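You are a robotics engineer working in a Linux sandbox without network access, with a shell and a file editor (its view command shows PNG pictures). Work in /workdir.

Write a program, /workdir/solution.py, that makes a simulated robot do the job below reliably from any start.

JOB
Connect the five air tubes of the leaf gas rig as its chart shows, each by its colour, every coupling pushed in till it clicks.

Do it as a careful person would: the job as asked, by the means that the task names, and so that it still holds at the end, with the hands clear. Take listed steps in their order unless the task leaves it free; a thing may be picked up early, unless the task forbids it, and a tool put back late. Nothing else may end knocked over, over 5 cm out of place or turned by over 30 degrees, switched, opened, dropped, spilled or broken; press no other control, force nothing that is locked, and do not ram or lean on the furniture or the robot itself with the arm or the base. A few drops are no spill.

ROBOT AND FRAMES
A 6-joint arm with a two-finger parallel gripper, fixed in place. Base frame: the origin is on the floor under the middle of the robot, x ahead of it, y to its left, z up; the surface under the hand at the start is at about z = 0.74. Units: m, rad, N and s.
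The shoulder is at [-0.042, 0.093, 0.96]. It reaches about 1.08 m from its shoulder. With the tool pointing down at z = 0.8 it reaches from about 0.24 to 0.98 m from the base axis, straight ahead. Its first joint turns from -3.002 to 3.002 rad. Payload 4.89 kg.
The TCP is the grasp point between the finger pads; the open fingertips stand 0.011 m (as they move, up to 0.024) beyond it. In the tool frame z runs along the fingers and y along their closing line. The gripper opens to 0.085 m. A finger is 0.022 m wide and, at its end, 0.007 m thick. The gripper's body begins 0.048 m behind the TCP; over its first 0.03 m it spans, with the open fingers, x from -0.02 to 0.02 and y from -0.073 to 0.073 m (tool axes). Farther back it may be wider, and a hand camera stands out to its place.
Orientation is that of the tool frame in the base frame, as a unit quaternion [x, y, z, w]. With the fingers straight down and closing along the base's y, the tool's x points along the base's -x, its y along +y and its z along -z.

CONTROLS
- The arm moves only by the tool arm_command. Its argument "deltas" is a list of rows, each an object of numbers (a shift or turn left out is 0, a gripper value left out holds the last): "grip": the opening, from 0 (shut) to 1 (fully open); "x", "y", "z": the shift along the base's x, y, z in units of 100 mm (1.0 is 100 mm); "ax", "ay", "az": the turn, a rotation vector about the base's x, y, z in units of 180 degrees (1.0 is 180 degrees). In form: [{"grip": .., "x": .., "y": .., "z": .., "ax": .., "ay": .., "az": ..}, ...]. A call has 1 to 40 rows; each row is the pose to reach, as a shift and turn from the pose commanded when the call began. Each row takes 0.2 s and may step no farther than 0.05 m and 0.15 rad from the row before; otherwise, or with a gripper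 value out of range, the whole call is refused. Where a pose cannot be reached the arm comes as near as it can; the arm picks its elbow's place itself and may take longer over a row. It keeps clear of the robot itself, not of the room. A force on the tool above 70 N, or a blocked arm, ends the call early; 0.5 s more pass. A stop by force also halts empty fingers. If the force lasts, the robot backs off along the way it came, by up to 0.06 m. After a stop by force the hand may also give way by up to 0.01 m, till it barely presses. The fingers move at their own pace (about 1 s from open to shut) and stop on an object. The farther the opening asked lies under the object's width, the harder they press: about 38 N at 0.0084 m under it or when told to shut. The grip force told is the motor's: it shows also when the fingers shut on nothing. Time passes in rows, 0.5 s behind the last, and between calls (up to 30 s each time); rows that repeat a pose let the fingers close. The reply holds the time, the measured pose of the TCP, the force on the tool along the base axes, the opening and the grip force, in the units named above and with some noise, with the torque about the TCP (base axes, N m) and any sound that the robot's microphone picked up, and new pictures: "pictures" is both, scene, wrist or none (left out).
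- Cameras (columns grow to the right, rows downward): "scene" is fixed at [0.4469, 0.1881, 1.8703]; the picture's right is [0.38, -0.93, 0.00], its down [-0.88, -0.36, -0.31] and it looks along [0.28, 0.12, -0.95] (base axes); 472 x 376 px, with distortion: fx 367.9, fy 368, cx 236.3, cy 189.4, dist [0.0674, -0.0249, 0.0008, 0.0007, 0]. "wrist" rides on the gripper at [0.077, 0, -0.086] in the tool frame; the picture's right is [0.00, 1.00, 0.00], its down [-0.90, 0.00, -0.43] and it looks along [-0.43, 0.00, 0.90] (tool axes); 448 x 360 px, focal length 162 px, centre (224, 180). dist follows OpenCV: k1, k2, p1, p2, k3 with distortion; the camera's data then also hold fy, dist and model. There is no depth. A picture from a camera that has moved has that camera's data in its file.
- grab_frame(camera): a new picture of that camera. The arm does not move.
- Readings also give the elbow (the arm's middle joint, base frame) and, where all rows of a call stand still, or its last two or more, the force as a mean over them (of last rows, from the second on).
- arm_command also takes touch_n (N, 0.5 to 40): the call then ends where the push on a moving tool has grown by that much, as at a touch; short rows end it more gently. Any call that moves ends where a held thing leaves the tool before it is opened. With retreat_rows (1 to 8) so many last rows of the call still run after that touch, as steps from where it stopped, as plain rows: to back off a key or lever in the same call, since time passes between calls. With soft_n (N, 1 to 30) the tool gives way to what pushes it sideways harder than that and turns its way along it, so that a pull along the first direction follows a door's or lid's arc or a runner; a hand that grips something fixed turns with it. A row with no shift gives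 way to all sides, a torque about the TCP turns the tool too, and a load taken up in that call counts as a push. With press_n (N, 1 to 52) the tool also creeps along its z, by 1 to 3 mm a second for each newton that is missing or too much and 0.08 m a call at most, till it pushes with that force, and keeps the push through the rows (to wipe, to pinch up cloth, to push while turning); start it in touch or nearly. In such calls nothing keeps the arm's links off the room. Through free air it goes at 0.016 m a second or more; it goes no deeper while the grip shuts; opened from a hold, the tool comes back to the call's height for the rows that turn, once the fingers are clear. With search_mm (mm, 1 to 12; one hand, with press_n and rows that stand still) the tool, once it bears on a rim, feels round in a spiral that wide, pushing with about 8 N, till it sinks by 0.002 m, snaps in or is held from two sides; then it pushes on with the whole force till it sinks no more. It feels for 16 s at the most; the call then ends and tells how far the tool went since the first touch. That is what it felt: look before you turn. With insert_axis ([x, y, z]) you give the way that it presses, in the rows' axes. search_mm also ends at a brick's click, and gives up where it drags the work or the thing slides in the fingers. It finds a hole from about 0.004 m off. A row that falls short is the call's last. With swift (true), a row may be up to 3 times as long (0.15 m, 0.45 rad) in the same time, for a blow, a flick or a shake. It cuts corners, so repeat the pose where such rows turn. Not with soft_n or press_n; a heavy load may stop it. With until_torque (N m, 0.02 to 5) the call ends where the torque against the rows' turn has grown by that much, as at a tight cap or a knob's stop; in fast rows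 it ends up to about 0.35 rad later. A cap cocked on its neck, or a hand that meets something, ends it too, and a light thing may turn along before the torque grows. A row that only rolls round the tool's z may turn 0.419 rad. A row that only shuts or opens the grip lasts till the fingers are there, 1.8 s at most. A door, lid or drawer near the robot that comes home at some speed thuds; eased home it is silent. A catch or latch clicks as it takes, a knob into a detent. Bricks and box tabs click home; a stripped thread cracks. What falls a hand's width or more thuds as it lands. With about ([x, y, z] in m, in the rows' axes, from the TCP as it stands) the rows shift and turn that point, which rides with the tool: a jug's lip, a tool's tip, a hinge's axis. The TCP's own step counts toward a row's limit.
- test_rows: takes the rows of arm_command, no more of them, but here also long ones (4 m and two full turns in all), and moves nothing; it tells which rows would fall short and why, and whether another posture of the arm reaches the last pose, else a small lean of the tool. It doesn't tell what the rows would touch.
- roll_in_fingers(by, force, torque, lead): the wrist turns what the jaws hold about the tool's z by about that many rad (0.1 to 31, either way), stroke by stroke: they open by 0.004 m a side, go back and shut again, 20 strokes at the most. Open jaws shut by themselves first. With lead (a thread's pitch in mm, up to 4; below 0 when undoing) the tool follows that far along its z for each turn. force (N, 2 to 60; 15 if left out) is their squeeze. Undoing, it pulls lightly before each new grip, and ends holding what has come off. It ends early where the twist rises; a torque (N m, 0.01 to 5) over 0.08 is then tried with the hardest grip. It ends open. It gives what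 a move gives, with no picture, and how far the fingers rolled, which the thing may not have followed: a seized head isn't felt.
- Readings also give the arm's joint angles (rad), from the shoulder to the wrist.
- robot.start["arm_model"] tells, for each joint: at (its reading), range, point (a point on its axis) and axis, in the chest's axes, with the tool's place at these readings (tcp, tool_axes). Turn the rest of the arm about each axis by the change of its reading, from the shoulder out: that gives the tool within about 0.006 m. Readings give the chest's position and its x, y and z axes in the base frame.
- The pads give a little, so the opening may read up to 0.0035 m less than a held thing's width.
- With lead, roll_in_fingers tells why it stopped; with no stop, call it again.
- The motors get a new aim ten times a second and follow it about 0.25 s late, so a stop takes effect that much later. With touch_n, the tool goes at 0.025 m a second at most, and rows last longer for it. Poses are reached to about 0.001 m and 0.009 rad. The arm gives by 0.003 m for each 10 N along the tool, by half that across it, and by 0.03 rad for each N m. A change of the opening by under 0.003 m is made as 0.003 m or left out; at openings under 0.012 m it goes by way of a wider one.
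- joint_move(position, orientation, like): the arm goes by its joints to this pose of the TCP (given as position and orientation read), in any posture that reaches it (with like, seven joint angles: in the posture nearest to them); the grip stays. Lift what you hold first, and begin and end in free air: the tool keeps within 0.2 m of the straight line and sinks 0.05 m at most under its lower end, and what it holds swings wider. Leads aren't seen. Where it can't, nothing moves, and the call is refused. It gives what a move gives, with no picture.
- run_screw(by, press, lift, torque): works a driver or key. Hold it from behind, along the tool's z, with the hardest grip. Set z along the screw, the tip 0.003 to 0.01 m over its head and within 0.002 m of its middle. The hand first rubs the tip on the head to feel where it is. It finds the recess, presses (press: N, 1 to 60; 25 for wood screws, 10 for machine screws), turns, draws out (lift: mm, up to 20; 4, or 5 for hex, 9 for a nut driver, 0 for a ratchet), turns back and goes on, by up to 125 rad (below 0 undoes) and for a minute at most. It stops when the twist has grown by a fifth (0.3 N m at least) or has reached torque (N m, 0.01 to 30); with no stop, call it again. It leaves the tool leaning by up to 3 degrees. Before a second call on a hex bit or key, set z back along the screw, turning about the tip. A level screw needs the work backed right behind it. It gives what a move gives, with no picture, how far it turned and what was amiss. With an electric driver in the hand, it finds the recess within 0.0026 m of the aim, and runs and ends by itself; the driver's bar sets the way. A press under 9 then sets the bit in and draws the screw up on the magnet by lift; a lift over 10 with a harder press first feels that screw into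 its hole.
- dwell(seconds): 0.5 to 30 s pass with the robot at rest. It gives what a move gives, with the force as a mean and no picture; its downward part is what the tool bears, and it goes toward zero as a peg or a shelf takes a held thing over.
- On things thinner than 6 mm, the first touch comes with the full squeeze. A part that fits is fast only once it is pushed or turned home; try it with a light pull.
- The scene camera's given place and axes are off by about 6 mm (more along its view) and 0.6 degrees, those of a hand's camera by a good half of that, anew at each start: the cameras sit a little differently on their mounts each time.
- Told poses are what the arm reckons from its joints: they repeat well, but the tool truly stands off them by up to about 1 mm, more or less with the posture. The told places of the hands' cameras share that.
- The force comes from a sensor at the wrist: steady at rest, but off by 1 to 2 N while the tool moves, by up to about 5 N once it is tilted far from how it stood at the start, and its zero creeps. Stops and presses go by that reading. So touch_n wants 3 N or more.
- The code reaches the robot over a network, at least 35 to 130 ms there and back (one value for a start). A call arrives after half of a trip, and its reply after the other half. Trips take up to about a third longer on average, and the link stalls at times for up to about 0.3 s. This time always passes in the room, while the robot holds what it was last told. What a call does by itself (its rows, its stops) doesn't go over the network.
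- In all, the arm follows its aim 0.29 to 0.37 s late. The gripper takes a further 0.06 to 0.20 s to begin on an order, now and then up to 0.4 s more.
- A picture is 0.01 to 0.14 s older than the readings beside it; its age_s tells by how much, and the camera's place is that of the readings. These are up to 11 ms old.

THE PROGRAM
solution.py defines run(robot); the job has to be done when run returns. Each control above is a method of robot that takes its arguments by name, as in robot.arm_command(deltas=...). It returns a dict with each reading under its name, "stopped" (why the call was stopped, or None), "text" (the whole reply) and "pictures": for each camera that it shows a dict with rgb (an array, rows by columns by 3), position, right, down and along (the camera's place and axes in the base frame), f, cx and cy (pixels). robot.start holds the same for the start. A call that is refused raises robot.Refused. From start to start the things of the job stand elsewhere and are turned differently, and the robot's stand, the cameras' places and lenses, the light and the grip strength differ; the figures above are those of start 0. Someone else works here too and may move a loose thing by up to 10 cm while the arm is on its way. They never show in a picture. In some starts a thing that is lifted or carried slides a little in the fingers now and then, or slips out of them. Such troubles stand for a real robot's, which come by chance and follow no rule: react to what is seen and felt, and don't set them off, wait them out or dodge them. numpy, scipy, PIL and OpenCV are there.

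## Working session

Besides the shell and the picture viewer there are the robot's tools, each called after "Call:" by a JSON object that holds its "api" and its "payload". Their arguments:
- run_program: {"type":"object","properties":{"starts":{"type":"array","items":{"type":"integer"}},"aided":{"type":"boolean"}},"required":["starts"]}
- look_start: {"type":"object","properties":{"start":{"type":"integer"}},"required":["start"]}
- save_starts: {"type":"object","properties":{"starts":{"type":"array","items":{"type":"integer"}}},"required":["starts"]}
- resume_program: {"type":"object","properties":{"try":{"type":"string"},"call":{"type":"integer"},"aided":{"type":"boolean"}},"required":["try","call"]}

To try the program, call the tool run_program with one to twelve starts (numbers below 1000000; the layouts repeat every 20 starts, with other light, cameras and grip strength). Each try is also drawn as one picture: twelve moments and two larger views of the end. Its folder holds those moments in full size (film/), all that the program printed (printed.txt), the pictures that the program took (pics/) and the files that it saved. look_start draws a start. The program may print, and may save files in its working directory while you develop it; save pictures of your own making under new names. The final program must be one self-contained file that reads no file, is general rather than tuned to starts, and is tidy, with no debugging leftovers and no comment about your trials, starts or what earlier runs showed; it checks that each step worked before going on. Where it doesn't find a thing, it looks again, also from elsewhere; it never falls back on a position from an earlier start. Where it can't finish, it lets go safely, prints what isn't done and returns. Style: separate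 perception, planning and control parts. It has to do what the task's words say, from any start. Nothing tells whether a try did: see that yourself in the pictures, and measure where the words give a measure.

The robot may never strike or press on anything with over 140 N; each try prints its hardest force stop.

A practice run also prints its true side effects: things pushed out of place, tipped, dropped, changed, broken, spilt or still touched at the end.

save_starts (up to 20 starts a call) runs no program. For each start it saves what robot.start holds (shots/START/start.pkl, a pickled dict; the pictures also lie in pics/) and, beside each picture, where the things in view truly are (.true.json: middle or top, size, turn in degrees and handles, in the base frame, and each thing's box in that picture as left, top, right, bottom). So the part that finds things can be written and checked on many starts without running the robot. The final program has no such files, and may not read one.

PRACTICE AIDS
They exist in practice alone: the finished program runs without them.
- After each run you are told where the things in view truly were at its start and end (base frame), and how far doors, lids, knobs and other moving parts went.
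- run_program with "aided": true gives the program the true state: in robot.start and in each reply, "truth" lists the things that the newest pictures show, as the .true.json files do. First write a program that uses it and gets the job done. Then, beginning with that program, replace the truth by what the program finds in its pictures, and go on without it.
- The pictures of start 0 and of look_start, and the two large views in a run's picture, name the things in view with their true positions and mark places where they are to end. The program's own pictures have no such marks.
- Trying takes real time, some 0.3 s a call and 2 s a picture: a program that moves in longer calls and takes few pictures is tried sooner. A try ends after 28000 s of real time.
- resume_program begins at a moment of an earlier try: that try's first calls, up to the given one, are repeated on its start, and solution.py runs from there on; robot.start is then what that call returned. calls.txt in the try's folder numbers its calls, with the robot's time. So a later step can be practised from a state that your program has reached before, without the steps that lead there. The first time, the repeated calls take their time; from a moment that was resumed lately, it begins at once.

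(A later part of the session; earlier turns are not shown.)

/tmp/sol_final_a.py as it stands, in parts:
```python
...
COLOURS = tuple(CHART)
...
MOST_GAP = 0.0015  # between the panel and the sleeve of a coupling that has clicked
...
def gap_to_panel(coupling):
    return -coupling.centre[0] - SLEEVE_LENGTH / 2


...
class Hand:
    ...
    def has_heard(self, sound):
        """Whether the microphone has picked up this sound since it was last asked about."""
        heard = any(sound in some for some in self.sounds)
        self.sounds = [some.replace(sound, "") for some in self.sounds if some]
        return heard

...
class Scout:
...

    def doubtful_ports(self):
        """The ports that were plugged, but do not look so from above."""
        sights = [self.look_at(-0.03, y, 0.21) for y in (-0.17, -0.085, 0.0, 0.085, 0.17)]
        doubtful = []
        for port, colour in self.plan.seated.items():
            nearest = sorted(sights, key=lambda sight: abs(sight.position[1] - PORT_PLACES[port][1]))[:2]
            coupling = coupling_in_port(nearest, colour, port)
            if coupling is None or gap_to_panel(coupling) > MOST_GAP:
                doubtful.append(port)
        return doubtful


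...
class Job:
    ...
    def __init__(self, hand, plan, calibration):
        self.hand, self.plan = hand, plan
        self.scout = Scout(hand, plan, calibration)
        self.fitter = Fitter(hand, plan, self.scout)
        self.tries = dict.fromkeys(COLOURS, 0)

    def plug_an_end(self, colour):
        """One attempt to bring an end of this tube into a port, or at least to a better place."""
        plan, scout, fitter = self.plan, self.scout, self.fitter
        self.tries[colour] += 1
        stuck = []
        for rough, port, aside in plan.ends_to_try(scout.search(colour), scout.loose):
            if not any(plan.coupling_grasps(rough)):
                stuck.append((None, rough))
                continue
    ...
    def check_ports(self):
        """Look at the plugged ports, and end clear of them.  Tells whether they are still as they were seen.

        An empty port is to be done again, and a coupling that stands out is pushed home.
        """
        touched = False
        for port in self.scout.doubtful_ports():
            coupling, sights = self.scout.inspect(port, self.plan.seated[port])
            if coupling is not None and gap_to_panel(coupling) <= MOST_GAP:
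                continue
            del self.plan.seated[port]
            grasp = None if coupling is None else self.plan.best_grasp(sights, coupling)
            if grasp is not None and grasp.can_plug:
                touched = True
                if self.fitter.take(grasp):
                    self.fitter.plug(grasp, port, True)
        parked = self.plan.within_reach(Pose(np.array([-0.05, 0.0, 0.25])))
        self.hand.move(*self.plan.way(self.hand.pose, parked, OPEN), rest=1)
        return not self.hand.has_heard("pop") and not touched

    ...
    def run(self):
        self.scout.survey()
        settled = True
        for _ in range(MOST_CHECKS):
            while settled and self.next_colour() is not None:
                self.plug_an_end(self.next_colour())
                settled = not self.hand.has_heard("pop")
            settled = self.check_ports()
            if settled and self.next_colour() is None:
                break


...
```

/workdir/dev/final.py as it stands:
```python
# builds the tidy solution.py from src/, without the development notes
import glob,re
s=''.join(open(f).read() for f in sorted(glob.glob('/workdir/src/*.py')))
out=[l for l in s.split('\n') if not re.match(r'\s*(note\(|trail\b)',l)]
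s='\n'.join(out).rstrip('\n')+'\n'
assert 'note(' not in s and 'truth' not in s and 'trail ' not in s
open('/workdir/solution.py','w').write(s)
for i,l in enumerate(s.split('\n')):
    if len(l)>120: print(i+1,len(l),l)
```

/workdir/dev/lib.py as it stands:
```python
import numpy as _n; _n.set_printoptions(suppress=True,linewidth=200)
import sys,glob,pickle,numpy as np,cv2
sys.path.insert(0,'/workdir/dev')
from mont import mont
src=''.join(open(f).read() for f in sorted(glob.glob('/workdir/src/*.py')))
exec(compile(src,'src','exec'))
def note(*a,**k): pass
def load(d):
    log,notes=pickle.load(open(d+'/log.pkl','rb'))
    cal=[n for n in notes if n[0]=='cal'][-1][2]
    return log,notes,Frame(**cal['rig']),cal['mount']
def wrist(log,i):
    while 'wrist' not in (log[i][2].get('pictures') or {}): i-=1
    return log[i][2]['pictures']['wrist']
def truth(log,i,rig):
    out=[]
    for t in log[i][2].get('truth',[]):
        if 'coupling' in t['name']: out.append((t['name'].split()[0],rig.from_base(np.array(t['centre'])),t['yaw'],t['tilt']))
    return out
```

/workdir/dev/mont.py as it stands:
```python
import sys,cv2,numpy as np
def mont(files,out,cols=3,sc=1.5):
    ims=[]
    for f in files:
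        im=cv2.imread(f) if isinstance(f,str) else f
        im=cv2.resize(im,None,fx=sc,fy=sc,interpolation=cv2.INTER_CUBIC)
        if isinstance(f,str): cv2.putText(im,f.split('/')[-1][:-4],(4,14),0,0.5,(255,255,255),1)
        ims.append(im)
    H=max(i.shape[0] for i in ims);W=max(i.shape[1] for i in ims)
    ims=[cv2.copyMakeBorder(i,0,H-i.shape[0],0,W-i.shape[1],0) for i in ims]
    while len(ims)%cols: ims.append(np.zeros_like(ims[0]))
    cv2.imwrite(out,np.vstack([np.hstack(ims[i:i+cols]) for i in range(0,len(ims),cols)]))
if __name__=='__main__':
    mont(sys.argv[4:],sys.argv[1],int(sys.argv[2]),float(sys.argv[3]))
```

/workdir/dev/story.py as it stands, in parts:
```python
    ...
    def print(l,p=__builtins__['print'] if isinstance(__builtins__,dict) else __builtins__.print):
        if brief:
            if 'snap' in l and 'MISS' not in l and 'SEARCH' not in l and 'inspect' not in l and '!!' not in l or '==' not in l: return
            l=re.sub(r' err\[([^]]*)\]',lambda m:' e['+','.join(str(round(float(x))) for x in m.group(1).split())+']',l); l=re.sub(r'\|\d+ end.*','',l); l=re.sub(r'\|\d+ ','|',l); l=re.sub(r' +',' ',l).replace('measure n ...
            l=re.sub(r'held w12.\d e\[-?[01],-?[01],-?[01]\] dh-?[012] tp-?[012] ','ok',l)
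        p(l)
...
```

Call:
{"api": "run_program", "payload": {"starts": [5111,5212,5919,7000,7202,7707,7909], "aided": true}}

```text
start 5111: the program ran to its end; ended at 681 s after 273 calls; force stops 0; side effects: none; picture: runs/037_start5111/film.png
truly, at the start (base frame, m): red tube middle [0.721, 0.148, 0.743]; red coupling middle [0.767, 0.231, 0.746], turned -45.0 degrees; red coupling middle [0.805, 0.192, 0.746], turned -45.0 degrees; yellow tube middle [0.362, 0.564, 0.743]; yellow coupling middle [0.373, 0.658, 0.746], turned -23.0 degrees; yellow coupling middle [0.422, 0.636, 0.746], turned -23.0 degrees; green tube middle [0.897, 0.186, 0.743]; green coupling middle [0.957, 0.26, 0.746], turned -55.0 degrees; green coupling middle [0.987, 0.216, 0.746], turned -55.0 degrees; blue tube middle [0.214, 0.753, 0.743]; blue coupling middle [0.288, 0.812, 0.746], turned -67.0 degrees; blue coupling middle [0.309, 0.762, 0.746], turned -67.0 degrees; purple tube middle [0.589, 0.308, 0.743]; purple coupling middle [0.509, 0.359, 0.746], turned 41.0 degrees; purple coupling middle [0.55, 0.394, 0.746], turned 41.0 degrees
truly, at the end (base frame, m): red tube middle [0.423, 0.458, 0.764]; red coupling middle [0.437, 0.563, 0.78], turned -45.0 degrees; red coupling middle [0.526, 0.474, 0.781], turned -45.0 degrees; yellow tube middle [0.451, 0.43, 0.763]; yellow coupling middle [0.467, 0.534, 0.78], turned -45.0 degrees; yellow coupling middle [0.556, 0.444, 0.781], turned -45.0 degrees; green tube middle [0.481, 0.4, 0.76]; green coupling middle [0.497, 0.504, 0.78], turned -45.0 degrees; green coupling middle [0.586, 0.415, 0.779], turned -45.0 degrees; blue tube middle [0.583, 0.293, 0.762]; blue coupling middle [0.616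, 0.385, 0.78], turned -45.0 degrees; blue coupling middle [0.675, 0.326, 0.78], turned -45.0 degrees; purple tube middle [0.614, 0.264, 0.761]; purple coupling middle [0.645, 0.355, 0.78], turned -45.0 degrees; purple coupling middle [0.705, 0.296, 0.78], turned -45.0 degrees; tube chart middle [0.819, 0.573, 0.873], turned -42.0 degrees
seated 10 tries [2, 3, 2, 2, 2]
All five tubes are connected.

start 5212: the program ran to its end; ended at 653 s after 256 calls; force stops 0; side effects: none; picture: runs/037_start5212/film.png
truly, at the start (base frame, m): red tube middle [0.595, 0.224, 0.743]; red coupling middle [0.643, 0.306, 0.747], turned -46.0 degrees; red coupling middle [0.68, 0.267, 0.746], turned -46.0 degrees; yellow tube middle [0.332, 0.578, 0.743]; yellow coupling middle [0.325, 0.672, 0.746], turned -12.0 degrees; yellow coupling middle [0.378, 0.661, 0.746], turned -12.0 degrees; green tube middle [0.938, 0.18, 0.743]; green coupling middle [0.964, 0.272, 0.746], turned -32.0 degrees; green coupling middle [1.01, 0.243, 0.746], turned -32.0 degrees; blue tube middle [0.375, 0.74, 0.743]; blue coupling middle [0.409, 0.828, 0.746], turned -37.0 degrees; blue coupling middle [0.452, 0.796, 0.746], turned -37.0 degrees; purple tube middle [0.607, 0.321, 0.743]; purple coupling middle [0.519, 0.357, 0.746], turned 52.0 degrees; purple coupling middle [0.553, 0.399, 0.746], turned 52.0 degrees
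truly, at the end (base frame, m): red tube middle [0.457, 0.494, 0.76]; red coupling middle [0.473, 0.598, 0.78], turned -45.0 degrees; red coupling middle [0.561, 0.509, 0.78], turned -45.0 degrees; yellow tube middle [0.487, 0.465, 0.762]; yellow coupling middle [0.502, 0.569, 0.78], turned -45.0 degrees; yellow coupling middle [0.591, 0.48, 0.78], turned -45.0 degrees; green tube middle [0.515, 0.435, 0.762]; green coupling middle [0.532, 0.539, 0.779], turned -45.0 degrees; green coupling middle [0.621, 0.45, 0.78], turned -45.0 degrees; blue tube middle [0.618, 0.33, 0.761]; blue coupling middle [0.651, 0.42, 0.78], turned -45.0 degrees; blue coupling middle [0.71, 0.361, 0.78], turned -45.0 degrees; purple tube middle [0.648, 0.3, 0.761]; purple coupling middle [0.681, 0.391, 0.78], turned -45.0 degrees; purple coupling middle [0.74, 0.331, 0.78], turned -45.0 degrees; tube chart middle [0.766, 0.724, 0.873], turned -38.0 degrees
seated 10 tries [2, 2, 2, 2, 2]
All five tubes are connected.

start 5919: the program ran to its end; ended at 687 s after 268 calls; force stops 0; side effects: none; picture: runs/037_start5919/film.png
truly, at the start (base frame, m): red tube middle [0.559, 0.18, 0.743]; red coupling middle [0.605, 0.262, 0.746], turned -46.0 degrees; red coupling middle [0.643, 0.224, 0.746], turned -46.0 degrees; yellow tube middle [0.208, 0.471, 0.743]; yellow coupling middle [0.192, 0.564, 0.746], turned -6.0 degrees; yellow coupling middle [0.245, 0.558, 0.746], turned -6.0 degrees; green tube middle [0.847, 0.136, 0.743]; green coupling middle [0.869, 0.229, 0.746], turned -30.0 degrees; green coupling middle [0.916, 0.202, 0.746], turned -30.0 degrees; blue tube middle [0.317, 0.651, 0.743]; blue coupling middle [0.355, 0.738, 0.746], turned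 -40.0 degrees; blue coupling middle [0.397, 0.704, 0.746], turned -40.0 degrees; purple tube middle [0.565, 0.291, 0.743]; purple coupling middle [0.507, 0.356, 0.746], turned 25.0 degrees; purple coupling middle [0.555, 0.378, 0.746], turned 26.0 degrees
truly, at the end (base frame, m): red tube middle [0.352, 0.46, 0.76]; red coupling middle [0.367, 0.563, 0.78], turned -45.0 degrees; red coupling middle [0.456, 0.474, 0.78], turned -45.0 degrees; yellow tube middle [0.381, 0.429, 0.762]; yellow coupling middle [0.396, 0.533, 0.781], turned -44.0 degrees; yellow coupling middle [0.485, 0.445, 0.78], turned -45.0 degrees; green tube middle [0.41, 0.4, 0.764]; green coupling middle [0.426, 0.504, 0.781], turned -45.0 degrees; green coupling middle [0.515, 0.415, 0.78], turned -45.0 degrees; blue tube middle [0.522, 0.287, 0.762]; blue coupling middle [0.544, 0.385, 0.781], turned -45.0 degrees; blue coupling middle [0.604, 0.326, 0.78], turned -45.0 degrees; purple tube middle [0.547, 0.267, 0.761]; purple coupling middle [0.574, 0.355, 0.78], turned -45.0 degrees; purple coupling middle [0.634, 0.296, 0.78], turned -45.0 degrees; tube chart middle [0.75, 0.569, 0.873], turned -42.0 degrees
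seated 10 tries [2, 2, 2, 3, 2]
All five tubes are connected.

start 7000: the program ran to its end; ended at 749 s after 285 calls; force stops 0; side effects: none; picture: runs/037_start7000/film.png
truly, at the start (base frame, m): red tube middle [0.909, 0.122, 0.745]; red coupling middle [0.915, 0.218, 0.746], turned -20.0 degrees; red coupling middle [0.976, 0.193, 0.747], turned -25.0 degrees; yellow tube middle [0.553, 0.558, 0.743]; yellow coupling middle [0.619, 0.631, 0.746], turned -14.0 degrees; green tube middle [0.932, 0.115, 0.744]; green coupling middle [1.016, 0.16, 0.746], turned -82.0 degrees; green coupling middle [1.028, 0.1, 0.746], turned -81.0 degrees; blue tube middle [0.398, 0.605, 0.743]; blue coupling middle [0.414, 0.698, 0.746], turned -26.0 degrees; blue coupling middle [0.463, 0.675, 0.746], turned -26.0 degrees; purple tube middle [0.681, 0.241, 0.743]; purple coupling middle [0.641, 0.327, 0.746], turned 9.0 degrees; purple coupling middle [0.694, 0.335, 0.746], turned 9.0 degrees
truly, at the end (base frame, m): red tube middle [0.565, 0.387, 0.763]; red coupling middle [0.579, 0.492, 0.78], turned -45.0 degrees; red coupling middle [0.668, 0.403, 0.78], turned -45.0 degrees; yellow tube middle [0.587, 0.368, 0.762]; yellow coupling middle [0.609, 0.463, 0.78], turned -45.0 degrees; yellow coupling middle [0.698, 0.374, 0.78], turned -45.0 degrees; green tube middle [0.623, 0.329, 0.76]; green coupling middle [0.638, 0.433, 0.78], turned -45.0 degrees; green coupling middle [0.727, 0.344, 0.78], turned -45.0 degrees; blue tube middle [0.726, 0.222, 0.762]; blue coupling middle [0.757, 0.314, 0.78], turned -45.0 degrees; blue coupling middle [0.816, 0.255, 0.78], turned -45.0 degrees; purple tube middle [0.754, 0.195, 0.761];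 purple coupling middle [0.787, 0.285, 0.78], turned -45.0 degrees; purple coupling middle [0.846, 0.225, 0.78], turned -45.0 degrees; tube chart middle [0.921, 0.555, 0.873], turned -45.0 degrees
seated 10 tries [2, 4, 2, 2, 2]
All five tubes are connected.

start 7202: the program ran to its end; ended at 675 s after 270 calls; force stops 0; side effects: none; picture: runs/037_start7202/film.png
truly, at the start (base frame, m): red tube middle [0.834, 0.3, 0.744]; red coupling middle [0.927, 0.312, 0.746], turned -65.0 degrees; yellow tube middle [0.378, 0.601, 0.743]; yellow coupling middle [0.445, 0.668, 0.746], turned -62.0 degrees; yellow coupling middle [0.471, 0.62, 0.746], turned -62.0 degrees; green tube middle [0.947, 0.2, 0.743]; green coupling middle [1.003, 0.278, 0.746], turned -52.0 degrees; green coupling middle [1.036, 0.235, 0.746], turned -52.0 degrees; blue tube middle [0.416, 0.791, 0.743]; blue coupling middle [0.437, 0.883, 0.746], turned -29.0 degrees; blue coupling middle [0.485, 0.857, 0.746], turned -29.0 degrees; purple tube middle [0.756, 0.305, 0.744]; purple coupling middle [0.669, 0.341, 0.746], turned 51.0 degrees; purple coupling middle [0.702, 0.384, 0.746], turned 52.0 degrees
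truly, at the end (base frame, m): red tube middle [0.493, 0.529, 0.763]; red coupling middle [0.508, 0.634, 0.78], turned -45.0 degrees; red coupling middle [0.597, 0.545, 0.78], turned -45.0 degrees; yellow tube middle [0.523, 0.5, 0.762]; yellow coupling middle [0.538, 0.604, 0.78], turned -45.0 degrees; yellow coupling middle [0.627, 0.515, 0.78], turned -45.0 degrees; green tube middle [0.551, 0.471, 0.76]; green coupling middle [0.567, 0.574, 0.779], turned -45.0 degrees; green coupling middle [0.657, 0.486, 0.78], turned -45.0 degrees; blue tube middle [0.654, 0.364, 0.761]; blue coupling middle [0.686, 0.456, 0.78], turned -45.0 degrees; blue coupling middle [0.746, 0.396, 0.779], turned -45.0 degrees; purple tube middle [0.684, 0.335, 0.76]; purple coupling middle [0.716, 0.426, 0.78], turned -45.0 degrees; purple coupling middle [0.775, 0.367, 0.779], turned -45.0 degrees; tube chart middle [0.776, 0.761, 0.873], turned -36.0 degrees
truly, parts that move: glass office door turns from 0 (shut) to 100 (open) degrees: 92 at the start, 92 to 92 on the way, 92 at the end
seated 10 tries [3, 2, 2, 2, 2]
All five tubes are connected.

start 7707: the program ran to its end; ended at 716 s after 282 calls; force stops 0; side effects: none; picture: runs/037_start7707/film.png
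truly, at the start (base frame, m): red tube middle [0.86, 0.264, 0.743]; red coupling middle [0.874, 0.358, 0.746], turned -26.0 degrees; red coupling middle [0.923, 0.334, 0.746], turned -26.0 degrees; yellow tube middle [0.365, 0.662, 0.743]; yellow coupling middle [0.408, 0.746, 0.746], turned -43.0 degrees; yellow coupling middle [0.447, 0.709, 0.746], turned -43.0 degrees; green tube middle [0.724, 0.099, 0.743]; green coupling middle [0.762, 0.186, 0.746], turned -40.0 degrees; green coupling middle [0.804, 0.151, 0.746], turned -40.0 degrees; blue tube middle [0.27, 0.714, 0.743]; blue coupling middle [0.31, 0.8, 0.746], turned -41.0 degrees; blue coupling middle [0.35, 0.765, 0.746], turned -41.0 degrees; purple tube middle [0.728, 0.192, 0.743]; purple coupling middle [0.71, 0.262, 0.746], turned 25.0 degrees; purple coupling middle [0.759, 0.284, 0.746], turned 25.0 degrees
truly, at the end (base frame, m): red tube middle [0.457, 0.494, 0.765]; red coupling middle [0.473, 0.599, 0.78], turned -45.0 degrees; red coupling middle [0.562, 0.51, 0.78], turned -45.0 degrees; yellow tube middle [0.487, 0.466, 0.76]; yellow coupling middle [0.502, 0.569, 0.78], turned -45.0 degrees; yellow coupling middle [0.592, 0.48, 0.78], turned -45.0 degrees; green tube middle [0.516, 0.435, 0.761]; green coupling middle [0.532, 0.539, 0.78], turned -45.0 degrees; green coupling middle [0.621, 0.45, 0.78], turned -45.0 degrees; blue tube middle [0.619, 0.329, 0.761]; blue coupling middle [0.651, 0.421, 0.78], turned -45.0 degrees; blue coupling middle [0.71, 0.361, 0.78], turned -45.0 degrees; purple tube middle [0.636, 0.327, 0.761]; purple coupling middle [0.68, 0.39, 0.78], turned -45.0 degrees; purple coupling middle [0.74, 0.331, 0.78], turned -45.0 degrees; tube chart middle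 [0.828, 0.673, 0.873], turned -50.0 degrees
truly, parts that move: glass office door turns from 0 (shut) to 100 (open) degrees: 92 at the start, 92 to 92 on the way, 92 at the end
seated 10 tries [2, 2, 2, 2, 2]
All five tubes are connected.

start 7909: the program ran to its end; ended at 732 s after 278 calls; force stops 0; side effects: none; picture: runs/037_start7909/film.png
truly, at the start (base frame, m): red tube middle [0.772, 0.142, 0.743]; red coupling middle [0.794, 0.234, 0.746], turned -30.0 degrees; red coupling middle [0.841, 0.206, 0.746], turned -30.0 degrees; yellow tube middle [0.299, 0.654, 0.743]; yellow coupling middle [0.357, 0.733, 0.746], turned -65.0 degrees; yellow coupling middle [0.38, 0.685, 0.746], turned -65.0 degrees; green tube middle [0.778, 0.013, 0.743]; green coupling middle [0.808, 0.103, 0.746], turned -35.0 degrees; green coupling middle [0.852, 0.072, 0.746], turned -35.0 degrees; blue tube middle [0.193, 0.541, 0.743]; blue coupling middle [0.192, 0.636, 0.746], turned -16.0 degrees; blue coupling middle [0.244, 0.621, 0.746], turned -16.0 degrees; purple tube middle [0.58, 0.221, 0.743]; purple coupling middle [0.485, 0.215, 0.746], turned 77.0 degrees; purple coupling middle [0.497, 0.267, 0.746], turned 77.0 degrees
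truly, at the end (base frame, m): red tube middle [0.387, 0.422, 0.765]; red coupling middle [0.402, 0.528, 0.78], turned -45.0 degrees; red coupling middle [0.491, 0.439, 0.78], turned -45.0 degrees; yellow tube middle [0.424, 0.388, 0.763]; yellow coupling middle [0.432, 0.498, 0.78], turned -45.0 degrees; yellow coupling middle [0.521, 0.409, 0.78], turned -45.0 degrees; green tube middle [0.446, 0.364, 0.761]; green coupling middle [0.462, 0.469, 0.78], turned -45.0 degrees; green coupling middle [0.55, 0.379, 0.781], turned -45.0 degrees; blue tube middle [0.547, 0.259, 0.763]; blue coupling middle [0.58, 0.35, 0.78], turned -45.0 degrees; blue coupling middle [0.64, 0.29, 0.781], turned -46.0 degrees; purple tube middle [0.578, 0.228, 0.759]; purple coupling middle [0.61, 0.32, 0.78], turned -45.0 degrees; purple coupling middle [0.669, 0.26, 0.779], turned -46.0 degrees; tube chart middle [0.799, 0.556, 0.873], turned -42.0 degrees
truly, parts that move: glass office door turns from 0 (shut) to 100 (open) degrees: 92 at the start, 92 to 92 on the way, 92 at the end
seated 10 tries [2, 2, 2, 3, 2]
All five tubes are connected.
```

```bash
cd /workdir && cp /tmp/sol_final_a.py solution.py && PYTHONPATH=dev python3 dev/story.py -b '037_*' 2>&1 | cut -c1-420; python3 - <<'E'
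import pickle,glob,collections,numpy as np
for d in sorted(glob.glob('/workdir/runs/037_*')):
    log,notes=pickle.load(open(d+'/log.pkl','rb'))
    c=collections.Counter(r.get('heard') for _,_,r in log if r.get('heard'))
    print(d[-4:],dict(c),'max force',round(max(np.linalg.norm(r['force']) for _,_,r in log if 'force' in r),1),'stops',collections.Counter((r.get('stopped') or '')[:40] for _,_,r in log if r.get('stopped')))
E
```

```text
Traceback (most recent call last):
  File "/workdir/dev/story.py", line 1, in <module>
    from lib import *
  File "/workdir/dev/lib.py", line 2, in <module>
    import sys,glob,pickle,numpy as np,cv2
ModuleNotFoundError: No module named 'cv2'
5111 {'snap': 10} max force 19.2 stops Counter()
5212 {'snap': 10} max force 18.3 stops Counter()
5919 {'snap': 10} max force 18.2 stops Counter()
7000 {'snap': 10} max force 18.5 stops Counter()
7202 {'snap': 10} max force 23.0 stops Counter({'stopped in row 7: the force on the tool ': 2})
7707 {'snap': 11, 'pop': 1} max force 18.7 stops Counter()
7909 {'snap': 10} max force 22.2 stops Counter({'stopped in row 5: the force on the tool ': 1})
```

```bash
cd /workdir && python3 dev/story.py -b '037_*' 2>&1 | cut -c1-420; echo; python3 dev/story.py '037_start7707' | cut -c1-700
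```

```text
# runs/037_start5111
[156] == yellow |m [0.008 0.301 0.007] h22 p-0 e[0,0,0] dh0 tp0 |g0 cost4.0 port1 aside-0.06 c0.0 |drag coupling [0.005 0.3 0.001] h22 c4.0 -> [0.005 0.34 0.001] h22 |take w12.9 True
# runs/037_start5212
[11] == red |m [-0.101 -0.192 0.007] h-1 p1 e[-1,0,0] dh-0 tp0 |g16 cost0.0 port3 aside0.03 c0.0 |take w12.8 True |MISS face -9.1:4 -9:10 g[0.1 0.5] |snap -8.6:4 -7.5:7 -7.2:9 -5.8:12 -4.8:17 -1.1:11 g[-0.1 3.7]
# runs/037_start5919
[225] == blue |m [-0.111 -0.209 0.008] h-57 p-1 e[-1,1,0] dh-0 tp0 |g16 o0.022 cost9.1 port8  |drag pinch [-0.162 -0.123 0. ] h-61 c2.0 -> [-0.196 -0.103 0. ] h-15 |take w3.6 True
# runs/037_start7000
[155] == yellow |m [0.085 0.304 0.008] h31 p-1 e[-1,-1,1] dh-1 tp0 |g0 cost4.0 port1 aside-0.06 c0.0 |drag coupling [0.082 0.302 0.001] h31 c4.0 -> [0.117 0.363 0.001] h31 |take w12.9 True
[194] == yellow |m [-0.117 0.076 0.007] h-38 p-1 e[0,0,-1] dh-0 tp0 |g16 o0.022 cost6.8 port4  |drag pinch [-0.145 0.104 0. ] h-61 c0.0 -> [-0.145 0.174 0. ] h-61 |take w2.6 True
# runs/037_start7202
[203] == red |drag pinch [-0.038 -0.268 0.004] h-28 c0.5 -> [-0.058 -0.303 0.004] h-28 |take short0.1 w2.7 True
# runs/037_start7707
[229] == red |m [-0.062 0.249 0.007] h54 p-1 e[0,-2,-1] dh-0 tp0 |g16 cost0.0 port0  |take w12.7 True |snap -8.8:5 -8:7 -6.6:9 -6:12 -5.5:16 -1.2:10 g[-0.1 1.1] |c1.00 |p9:-0.8 |c1.00 |p7:-1.2 |c0.99 |p8:-0.6 |c0.98 |p6:0.7 |c1.00 |p5:0.1 |c1.00 |p2:1.6 |c0.99 |p1:0.4 |c0.96 |p4:0.4 |c0.96 |p3:0.5 |c0.95 |p0:0.7 |c1.00 |inspect {'port': 2, 'gap': np.float64(0.0021169346670786987)} |take w12.7 True |!! heard pop |snap
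# runs/037_start7909
[88] == blue |m [-0.137 -0.188 0.007] h-60 p0 e[0,0,0] dh-1 tp0 |g16 o0.022 cost4.9 port8  |drag coupling [-0.139 -0.186 0.004] h-60 c4.9 -> [-0.078 -0.151 0.004] h-14 |take w12.7 True

 |1 above {'score': np.float32(0.7622338)} |2 first {'rings': 10} |8 rings {'n': [10, 5, 7, 6, 6, 7, 9], 'misfit': np.float64(0.060135112334791074)} |11 survey {'red': 2, 'yellow': 2, 'green': 2, 'blue': 2, 'purple': 2}
[11] == purple |15 measure n3 [-0.032 -0.236  0.007] h70 p1 err[-0.6 -1.1  0.1] dh-0 tp0 |15 grasp tilt16 o0.03 cost0.0 port9 aside0.03 c0.0 |20 take short0.0 w12.7 True |33 snap -8.7:2 -7.6:5 -6.6:8 -5.4:8 -4.7:13 -4:17 0.3:10 g[0.1 1.1]
[36] == purple |41 measure n3 [-0.067 -0.107  0.007] h50 p-3 err[-0.9 -2.4 -0.7] dh-0 tp0 |41 grasp tilt16 o0.03 cost0.0 port7 asideNone c0.0 |46 take short0.0 w12.7 True |56 snap -9.2:3 -7.9:5 -7.3:9 -6.2:11 -5.1:16 -1.3:11 g[0.2 1.7]
[59] == blue |63 measure n3 [0.017 0.393 0.006] h5 p-2 err[ 0.8 -1.7 -1.4] dh0 tp0 |63 grasp tilt16 o0.03 cost0.0 port8 aside0.09 c0.0 |68 take short0.0 w12.7 True |82 snap -8.5:1 -7:5 -5.2:8 -4.5:11 -3.8:14 -3.2:17 0.5:11 g[0.8 0.5]
[85] == blue |89 measure n3 [-0.087 -0.017  0.007] h44 p-1 err[-1.6 -1.8 -0.8] dh-0 tp0 |89 grasp tilt16 o0.03 cost0.0 port6 asideNone c0.0 |94 take short0.0 w12.7 True |105 snap -8.9:3 -8:6 -7.3:9 -5.9:12 -5.2:16 -4.7:18 -0.6:10 g[0.2 2. ]
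[108] == green |112 measure n3 [-0.094 -0.362  0.007] h5 p-1 err[-1.3 -0.9 -0.4] dh-0 tp0 |112 grasp tilt16 o0.03 cost0.0 port5 aside0.03 c0.0 |117 take short0.0 w12.7 True |130 snap -9:1 -6.9:6 -6:8 -5.7:10 -4.6:15 -3.9:18 0.1:11 g[0.6 1.2]
[133] == green |137 measure n3 [-0.062  0.067  0.006] h23 p1 err[ 0.1 -2.2 -1.7] dh0 tp0 |137 grasp tilt16 o0.03 cost0.0 port2 asideNone c0.0 |142 take short0.0 w12.7 True |152 snap -8.8:3 -7.8:6 -6.3:9 -5.3:12 -4.7:15 -1:11 g[0.2 1. ]
[155] == yellow |159 measure n3 [0.043 0.339 0.007] h2 p-1 err[-0.7 -1.4  0.5] dh-1 tp0 |159 grasp tilt16 o0.03 cost0.0 port1 aside-0.06 c0.0 |164 take short0.0 w12.7 True |176 snap -9.5:4 -8.2:9 -7.1:9 -6.3:13 -5.7:16 -1.4:11 g[0.5 1.3]
[179] == yellow |183 measure n3 [-0.104  0.062  0.006] h-46 p2 err[ 0.4 -0.8 -1.8] dh-0 tp0 |183 grasp tilt16 o0.03 cost0.2 port4 asideNone c0.0 |188 take short0.0 w12.7 True |199 snap -8.9:1 -7.5:4 -6.3:7 -5.1:10 -4.3:14 -3.8:17 0.4:10 g[0.2 1.6]
[202] == red |207 measure n3 [ 0.121 -0.316  0.006] h20 p1 err[ 0.3 -1.6 -1.3] dh0 tp0 |207 grasp tilt16 o0.03 cost0.0 port3 aside0.12 c0.0 |212 take short0.0 w12.7 True |226 snap -8.3:1 -6.9:5 -6:7 -4.8:10 -3.9:14 -3.4:17 0.6:10 g[0.8 1. ]
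[229] == red |233 measure n3 [-0.062  0.249  0.007] h54 p-1 err[ 0.1 -1.6 -1.2] dh-0 tp0 |233 grasp tilt16 o0.03 cost0.0 port0 asideNone c0.0 |238 take short0.0 w12.7 True |248 snap -8.8:5 -8:7 -6.6:9 -6:12 -5.5:16 -1.2:10 g[-0.1  1.1] |256 c1.00 |256 p9:-0.8 |256 c1.00 |256 p7:-1.2 |256 c0.99 |256 p8:-0.6 |256 c0.98 |256 p6:0.7 |256 c1.00 |256 p5:0.1 |256 c1.00 |256 p2:1.6 |256 c0.99 |256 p1:0.4 |256 c0.96 |256 p4:0.4 |256 c0.96 |256 p3:0.5 |256 c0.95 |256 p0:0.7 |259 c1.00 |259 inspect {'port': 2, 'gap': np.float64(0.0021169346670786987)} |264 take short0.0 w12.7 True |265 !! heard pop |272 snap -9.7:4 -8.1:7 -7:9 -6.3:12 -5.6:17 -1.5:10 g[0.3 2.7] |281 c1.00 |281 p9:-0.4 |281 c1.00 |281 p
```

```bash
cd /workdir && cat dev/lib.py | head -50; cat > dev/gaps.py <<'E'
from lib import *
rows=[]
for d in sorted(glob.glob('runs/0[23]*')):
    try: log,notes,rig,mount=load(d)
    except Exception as e: continue
    pops=[i for i,(n,k,r) in enumerate(log) if 'pop' in (r.get('heard') or '')]
    for tag,i,k in notes:
        if tag in('port','inspect') and isinstance(k.get('port'),(int,np.integer)) and k.get('gap') is not None:
            rows.append((d[5:],tag,i,k['port'],k['gap']*1000,sum(p<=i for p in pops)))
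import collections
for tag in('port','inspect'):
    g=np.array([r[4] for r in rows if r[1]==tag and r[5]==0 and r[0][:3]>='025'])
    print(tag,len(g),np.percentile(g,[0,1,50,90,99,100]).round(1) if len(g) else '')
for r in rows:
    if r[4]>1.5 and r[0][:3]>='024': print(r[0],r[1],r[2],r[3],round(r[4],1),'pops',r[5])
E
python3 dev/gaps.py | head -70; grep -n "MOST_GAP" -r src
```

```text
import numpy as _n; _n.set_printoptions(suppress=True,linewidth=200)
import sys,glob,pickle,numpy as np,cv2
sys.path.insert(0,'/workdir/dev')
from mont import mont
src=''.join(open(f).read() for f in sorted(glob.glob('/workdir/src/*.py')))
exec(compile(src,'src','exec'))
def note(*a,**k): pass
def load(d):
    log,notes=pickle.load(open(d+'/log.pkl','rb'))
    cal=[n for n in notes if n[0]=='cal'][-1][2]
    return log,notes,Frame(**cal['rig']),cal['mount']
def wrist(log,i):
    while 'wrist' not in (log[i][2].get('pictures') or {}): i-=1
    return log[i][2]['pictures']['wrist']
def truth(log,i,rig):
    out=[]
    for t in log[i][2].get('truth',[]):
        if 'coupling' in t['name']: out.append((t['name'].split()[0],rig.from_base(np.array(t['centre'])),t['yaw'],t['tilt']))
    return out
port 180 [-1.2 -0.9  0.4  0.9  1.4  1.6]
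inspect 1 [2.1 2.1 2.1 2.1 2.1 2.1]
034_start4303 port 153 3 1.6 pops 1
034_start4303 port 153 2 1.8 pops 1
034_start4303 inspect 162 2 1.8 pops 1
034_start4303 port 185 3 1.6 pops 2
037_start7707 port 256 2 1.6 pops 0
037_start7707 inspect 259 2 2.1 pops 0
src/60_job.py:228:            if coupling is not None and gap_to_panel(coupling) <= MOST_GAP:
src/55_eye.py:158:            if coupling is None or gap_to_panel(coupling) > MOST_GAP:
src/00_head.py:53:MOST_GAP = 0.0015  # between the panel and the sleeve of a coupling that has clicked
```

```bash
cd /workdir && cp -r src /tmp/src_a && python3 - <<'E'
def sub(f,a,b):
    s=open(f).read(); assert s.count(a)==1,(f,a,s.count(a)); open(f,'w').write(s.replace(a,b))
sub('src/00_head.py',"MOST_GAP = 0.0015  # between the panel and the sleeve of a coupling that has clicked\n",
"MOST_GAP = 0.003  # that may be seen between the panel and the sleeve of a coupling that has clicked\nMOST_GAP_AFTER_POP = 0.0015  # the same, once some coupling was heard to come out\n")
sub('src/55_eye.py',"def doubtful_ports(self):","def doubtful_ports(self, most_gap):")
sub('src/55_eye.py',"gap_to_panel(coupling) > MOST_GAP:","gap_to_panel(coupling) > most_gap:")
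sub('src/60_job.py',"self.scout.doubtful_ports():","self.scout.doubtful_ports(self.most_gap):")
sub('src/60_job.py',"gap_to_panel(coupling) <= MOST_GAP:","gap_to_panel(coupling) <= self.most_gap:")
sub('src/60_job.py',"        self.tries = dict.fromkeys(COLOURS, 0)\n",
'''        self.tries = dict.fromkeys(COLOURS, 0)
        self.most_gap = MOST_GAP

    def heard_a_pop(self):
        """Whether a coupling was newly heard to come out; from then on the ports are judged more strictly."""
        popped = self.hand.has_heard("pop")
        if popped:
            self.most_gap = MOST_GAP_AFTER_POP
        return popped
''')
sub('src/60_job.py','return not self.hand.has_heard("pop") and not touched','return not self.heard_a_pop() and not touched')
sub('src/60_job.py','settled = not self.hand.has_heard("pop")','settled = not self.heard_a_pop()')
E
python3 dev/final.py && diff /tmp/sol_final_a.py solution.py; python3 -m py_compile solution.py && cp solution.py /tmp/sol_final_b.py
```

```text
53c53,54
< MOST_GAP = 0.0015  # between the panel and the sleeve of a coupling that has clicked
---
> MOST_GAP = 0.003  # that may be seen between the panel and the sleeve of a coupling that has clicked
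> MOST_GAP_AFTER_POP = 0.0015  # the same, once some coupling was heard to come out
1098c1099
<     def doubtful_ports(self):
---
>     def doubtful_ports(self, most_gap):
1105c1106
<             if coupling is None or gap_to_panel(coupling) > MOST_GAP:
---
>             if coupling is None or gap_to_panel(coupling) > most_gap:
1290a1292,1299
>         self.most_gap = MOST_GAP
> 
>     def heard_a_pop(self):
>         """Whether a coupling was newly heard to come out; from then on the ports are judged more strictly."""
>         popped = self.hand.has_heard("pop")
>         if popped:
>             self.most_gap = MOST_GAP_AFTER_POP
>         return popped
1326c1335
<         for port in self.scout.doubtful_ports():
---
>         for port in self.scout.doubtful_ports(self.most_gap):
1328c1337
<             if coupling is not None and gap_to_panel(coupling) <= MOST_GAP:
---
>             if coupling is not None and gap_to_panel(coupling) <= self.most_gap:
1338c1347
<         return not self.hand.has_heard("pop") and not touched
---
>         return not self.heard_a_pop() and not touched
1355c1364
<                 settled = not self.hand.has_heard("pop")
---
>                 settled = not self.heard_a_pop()
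```

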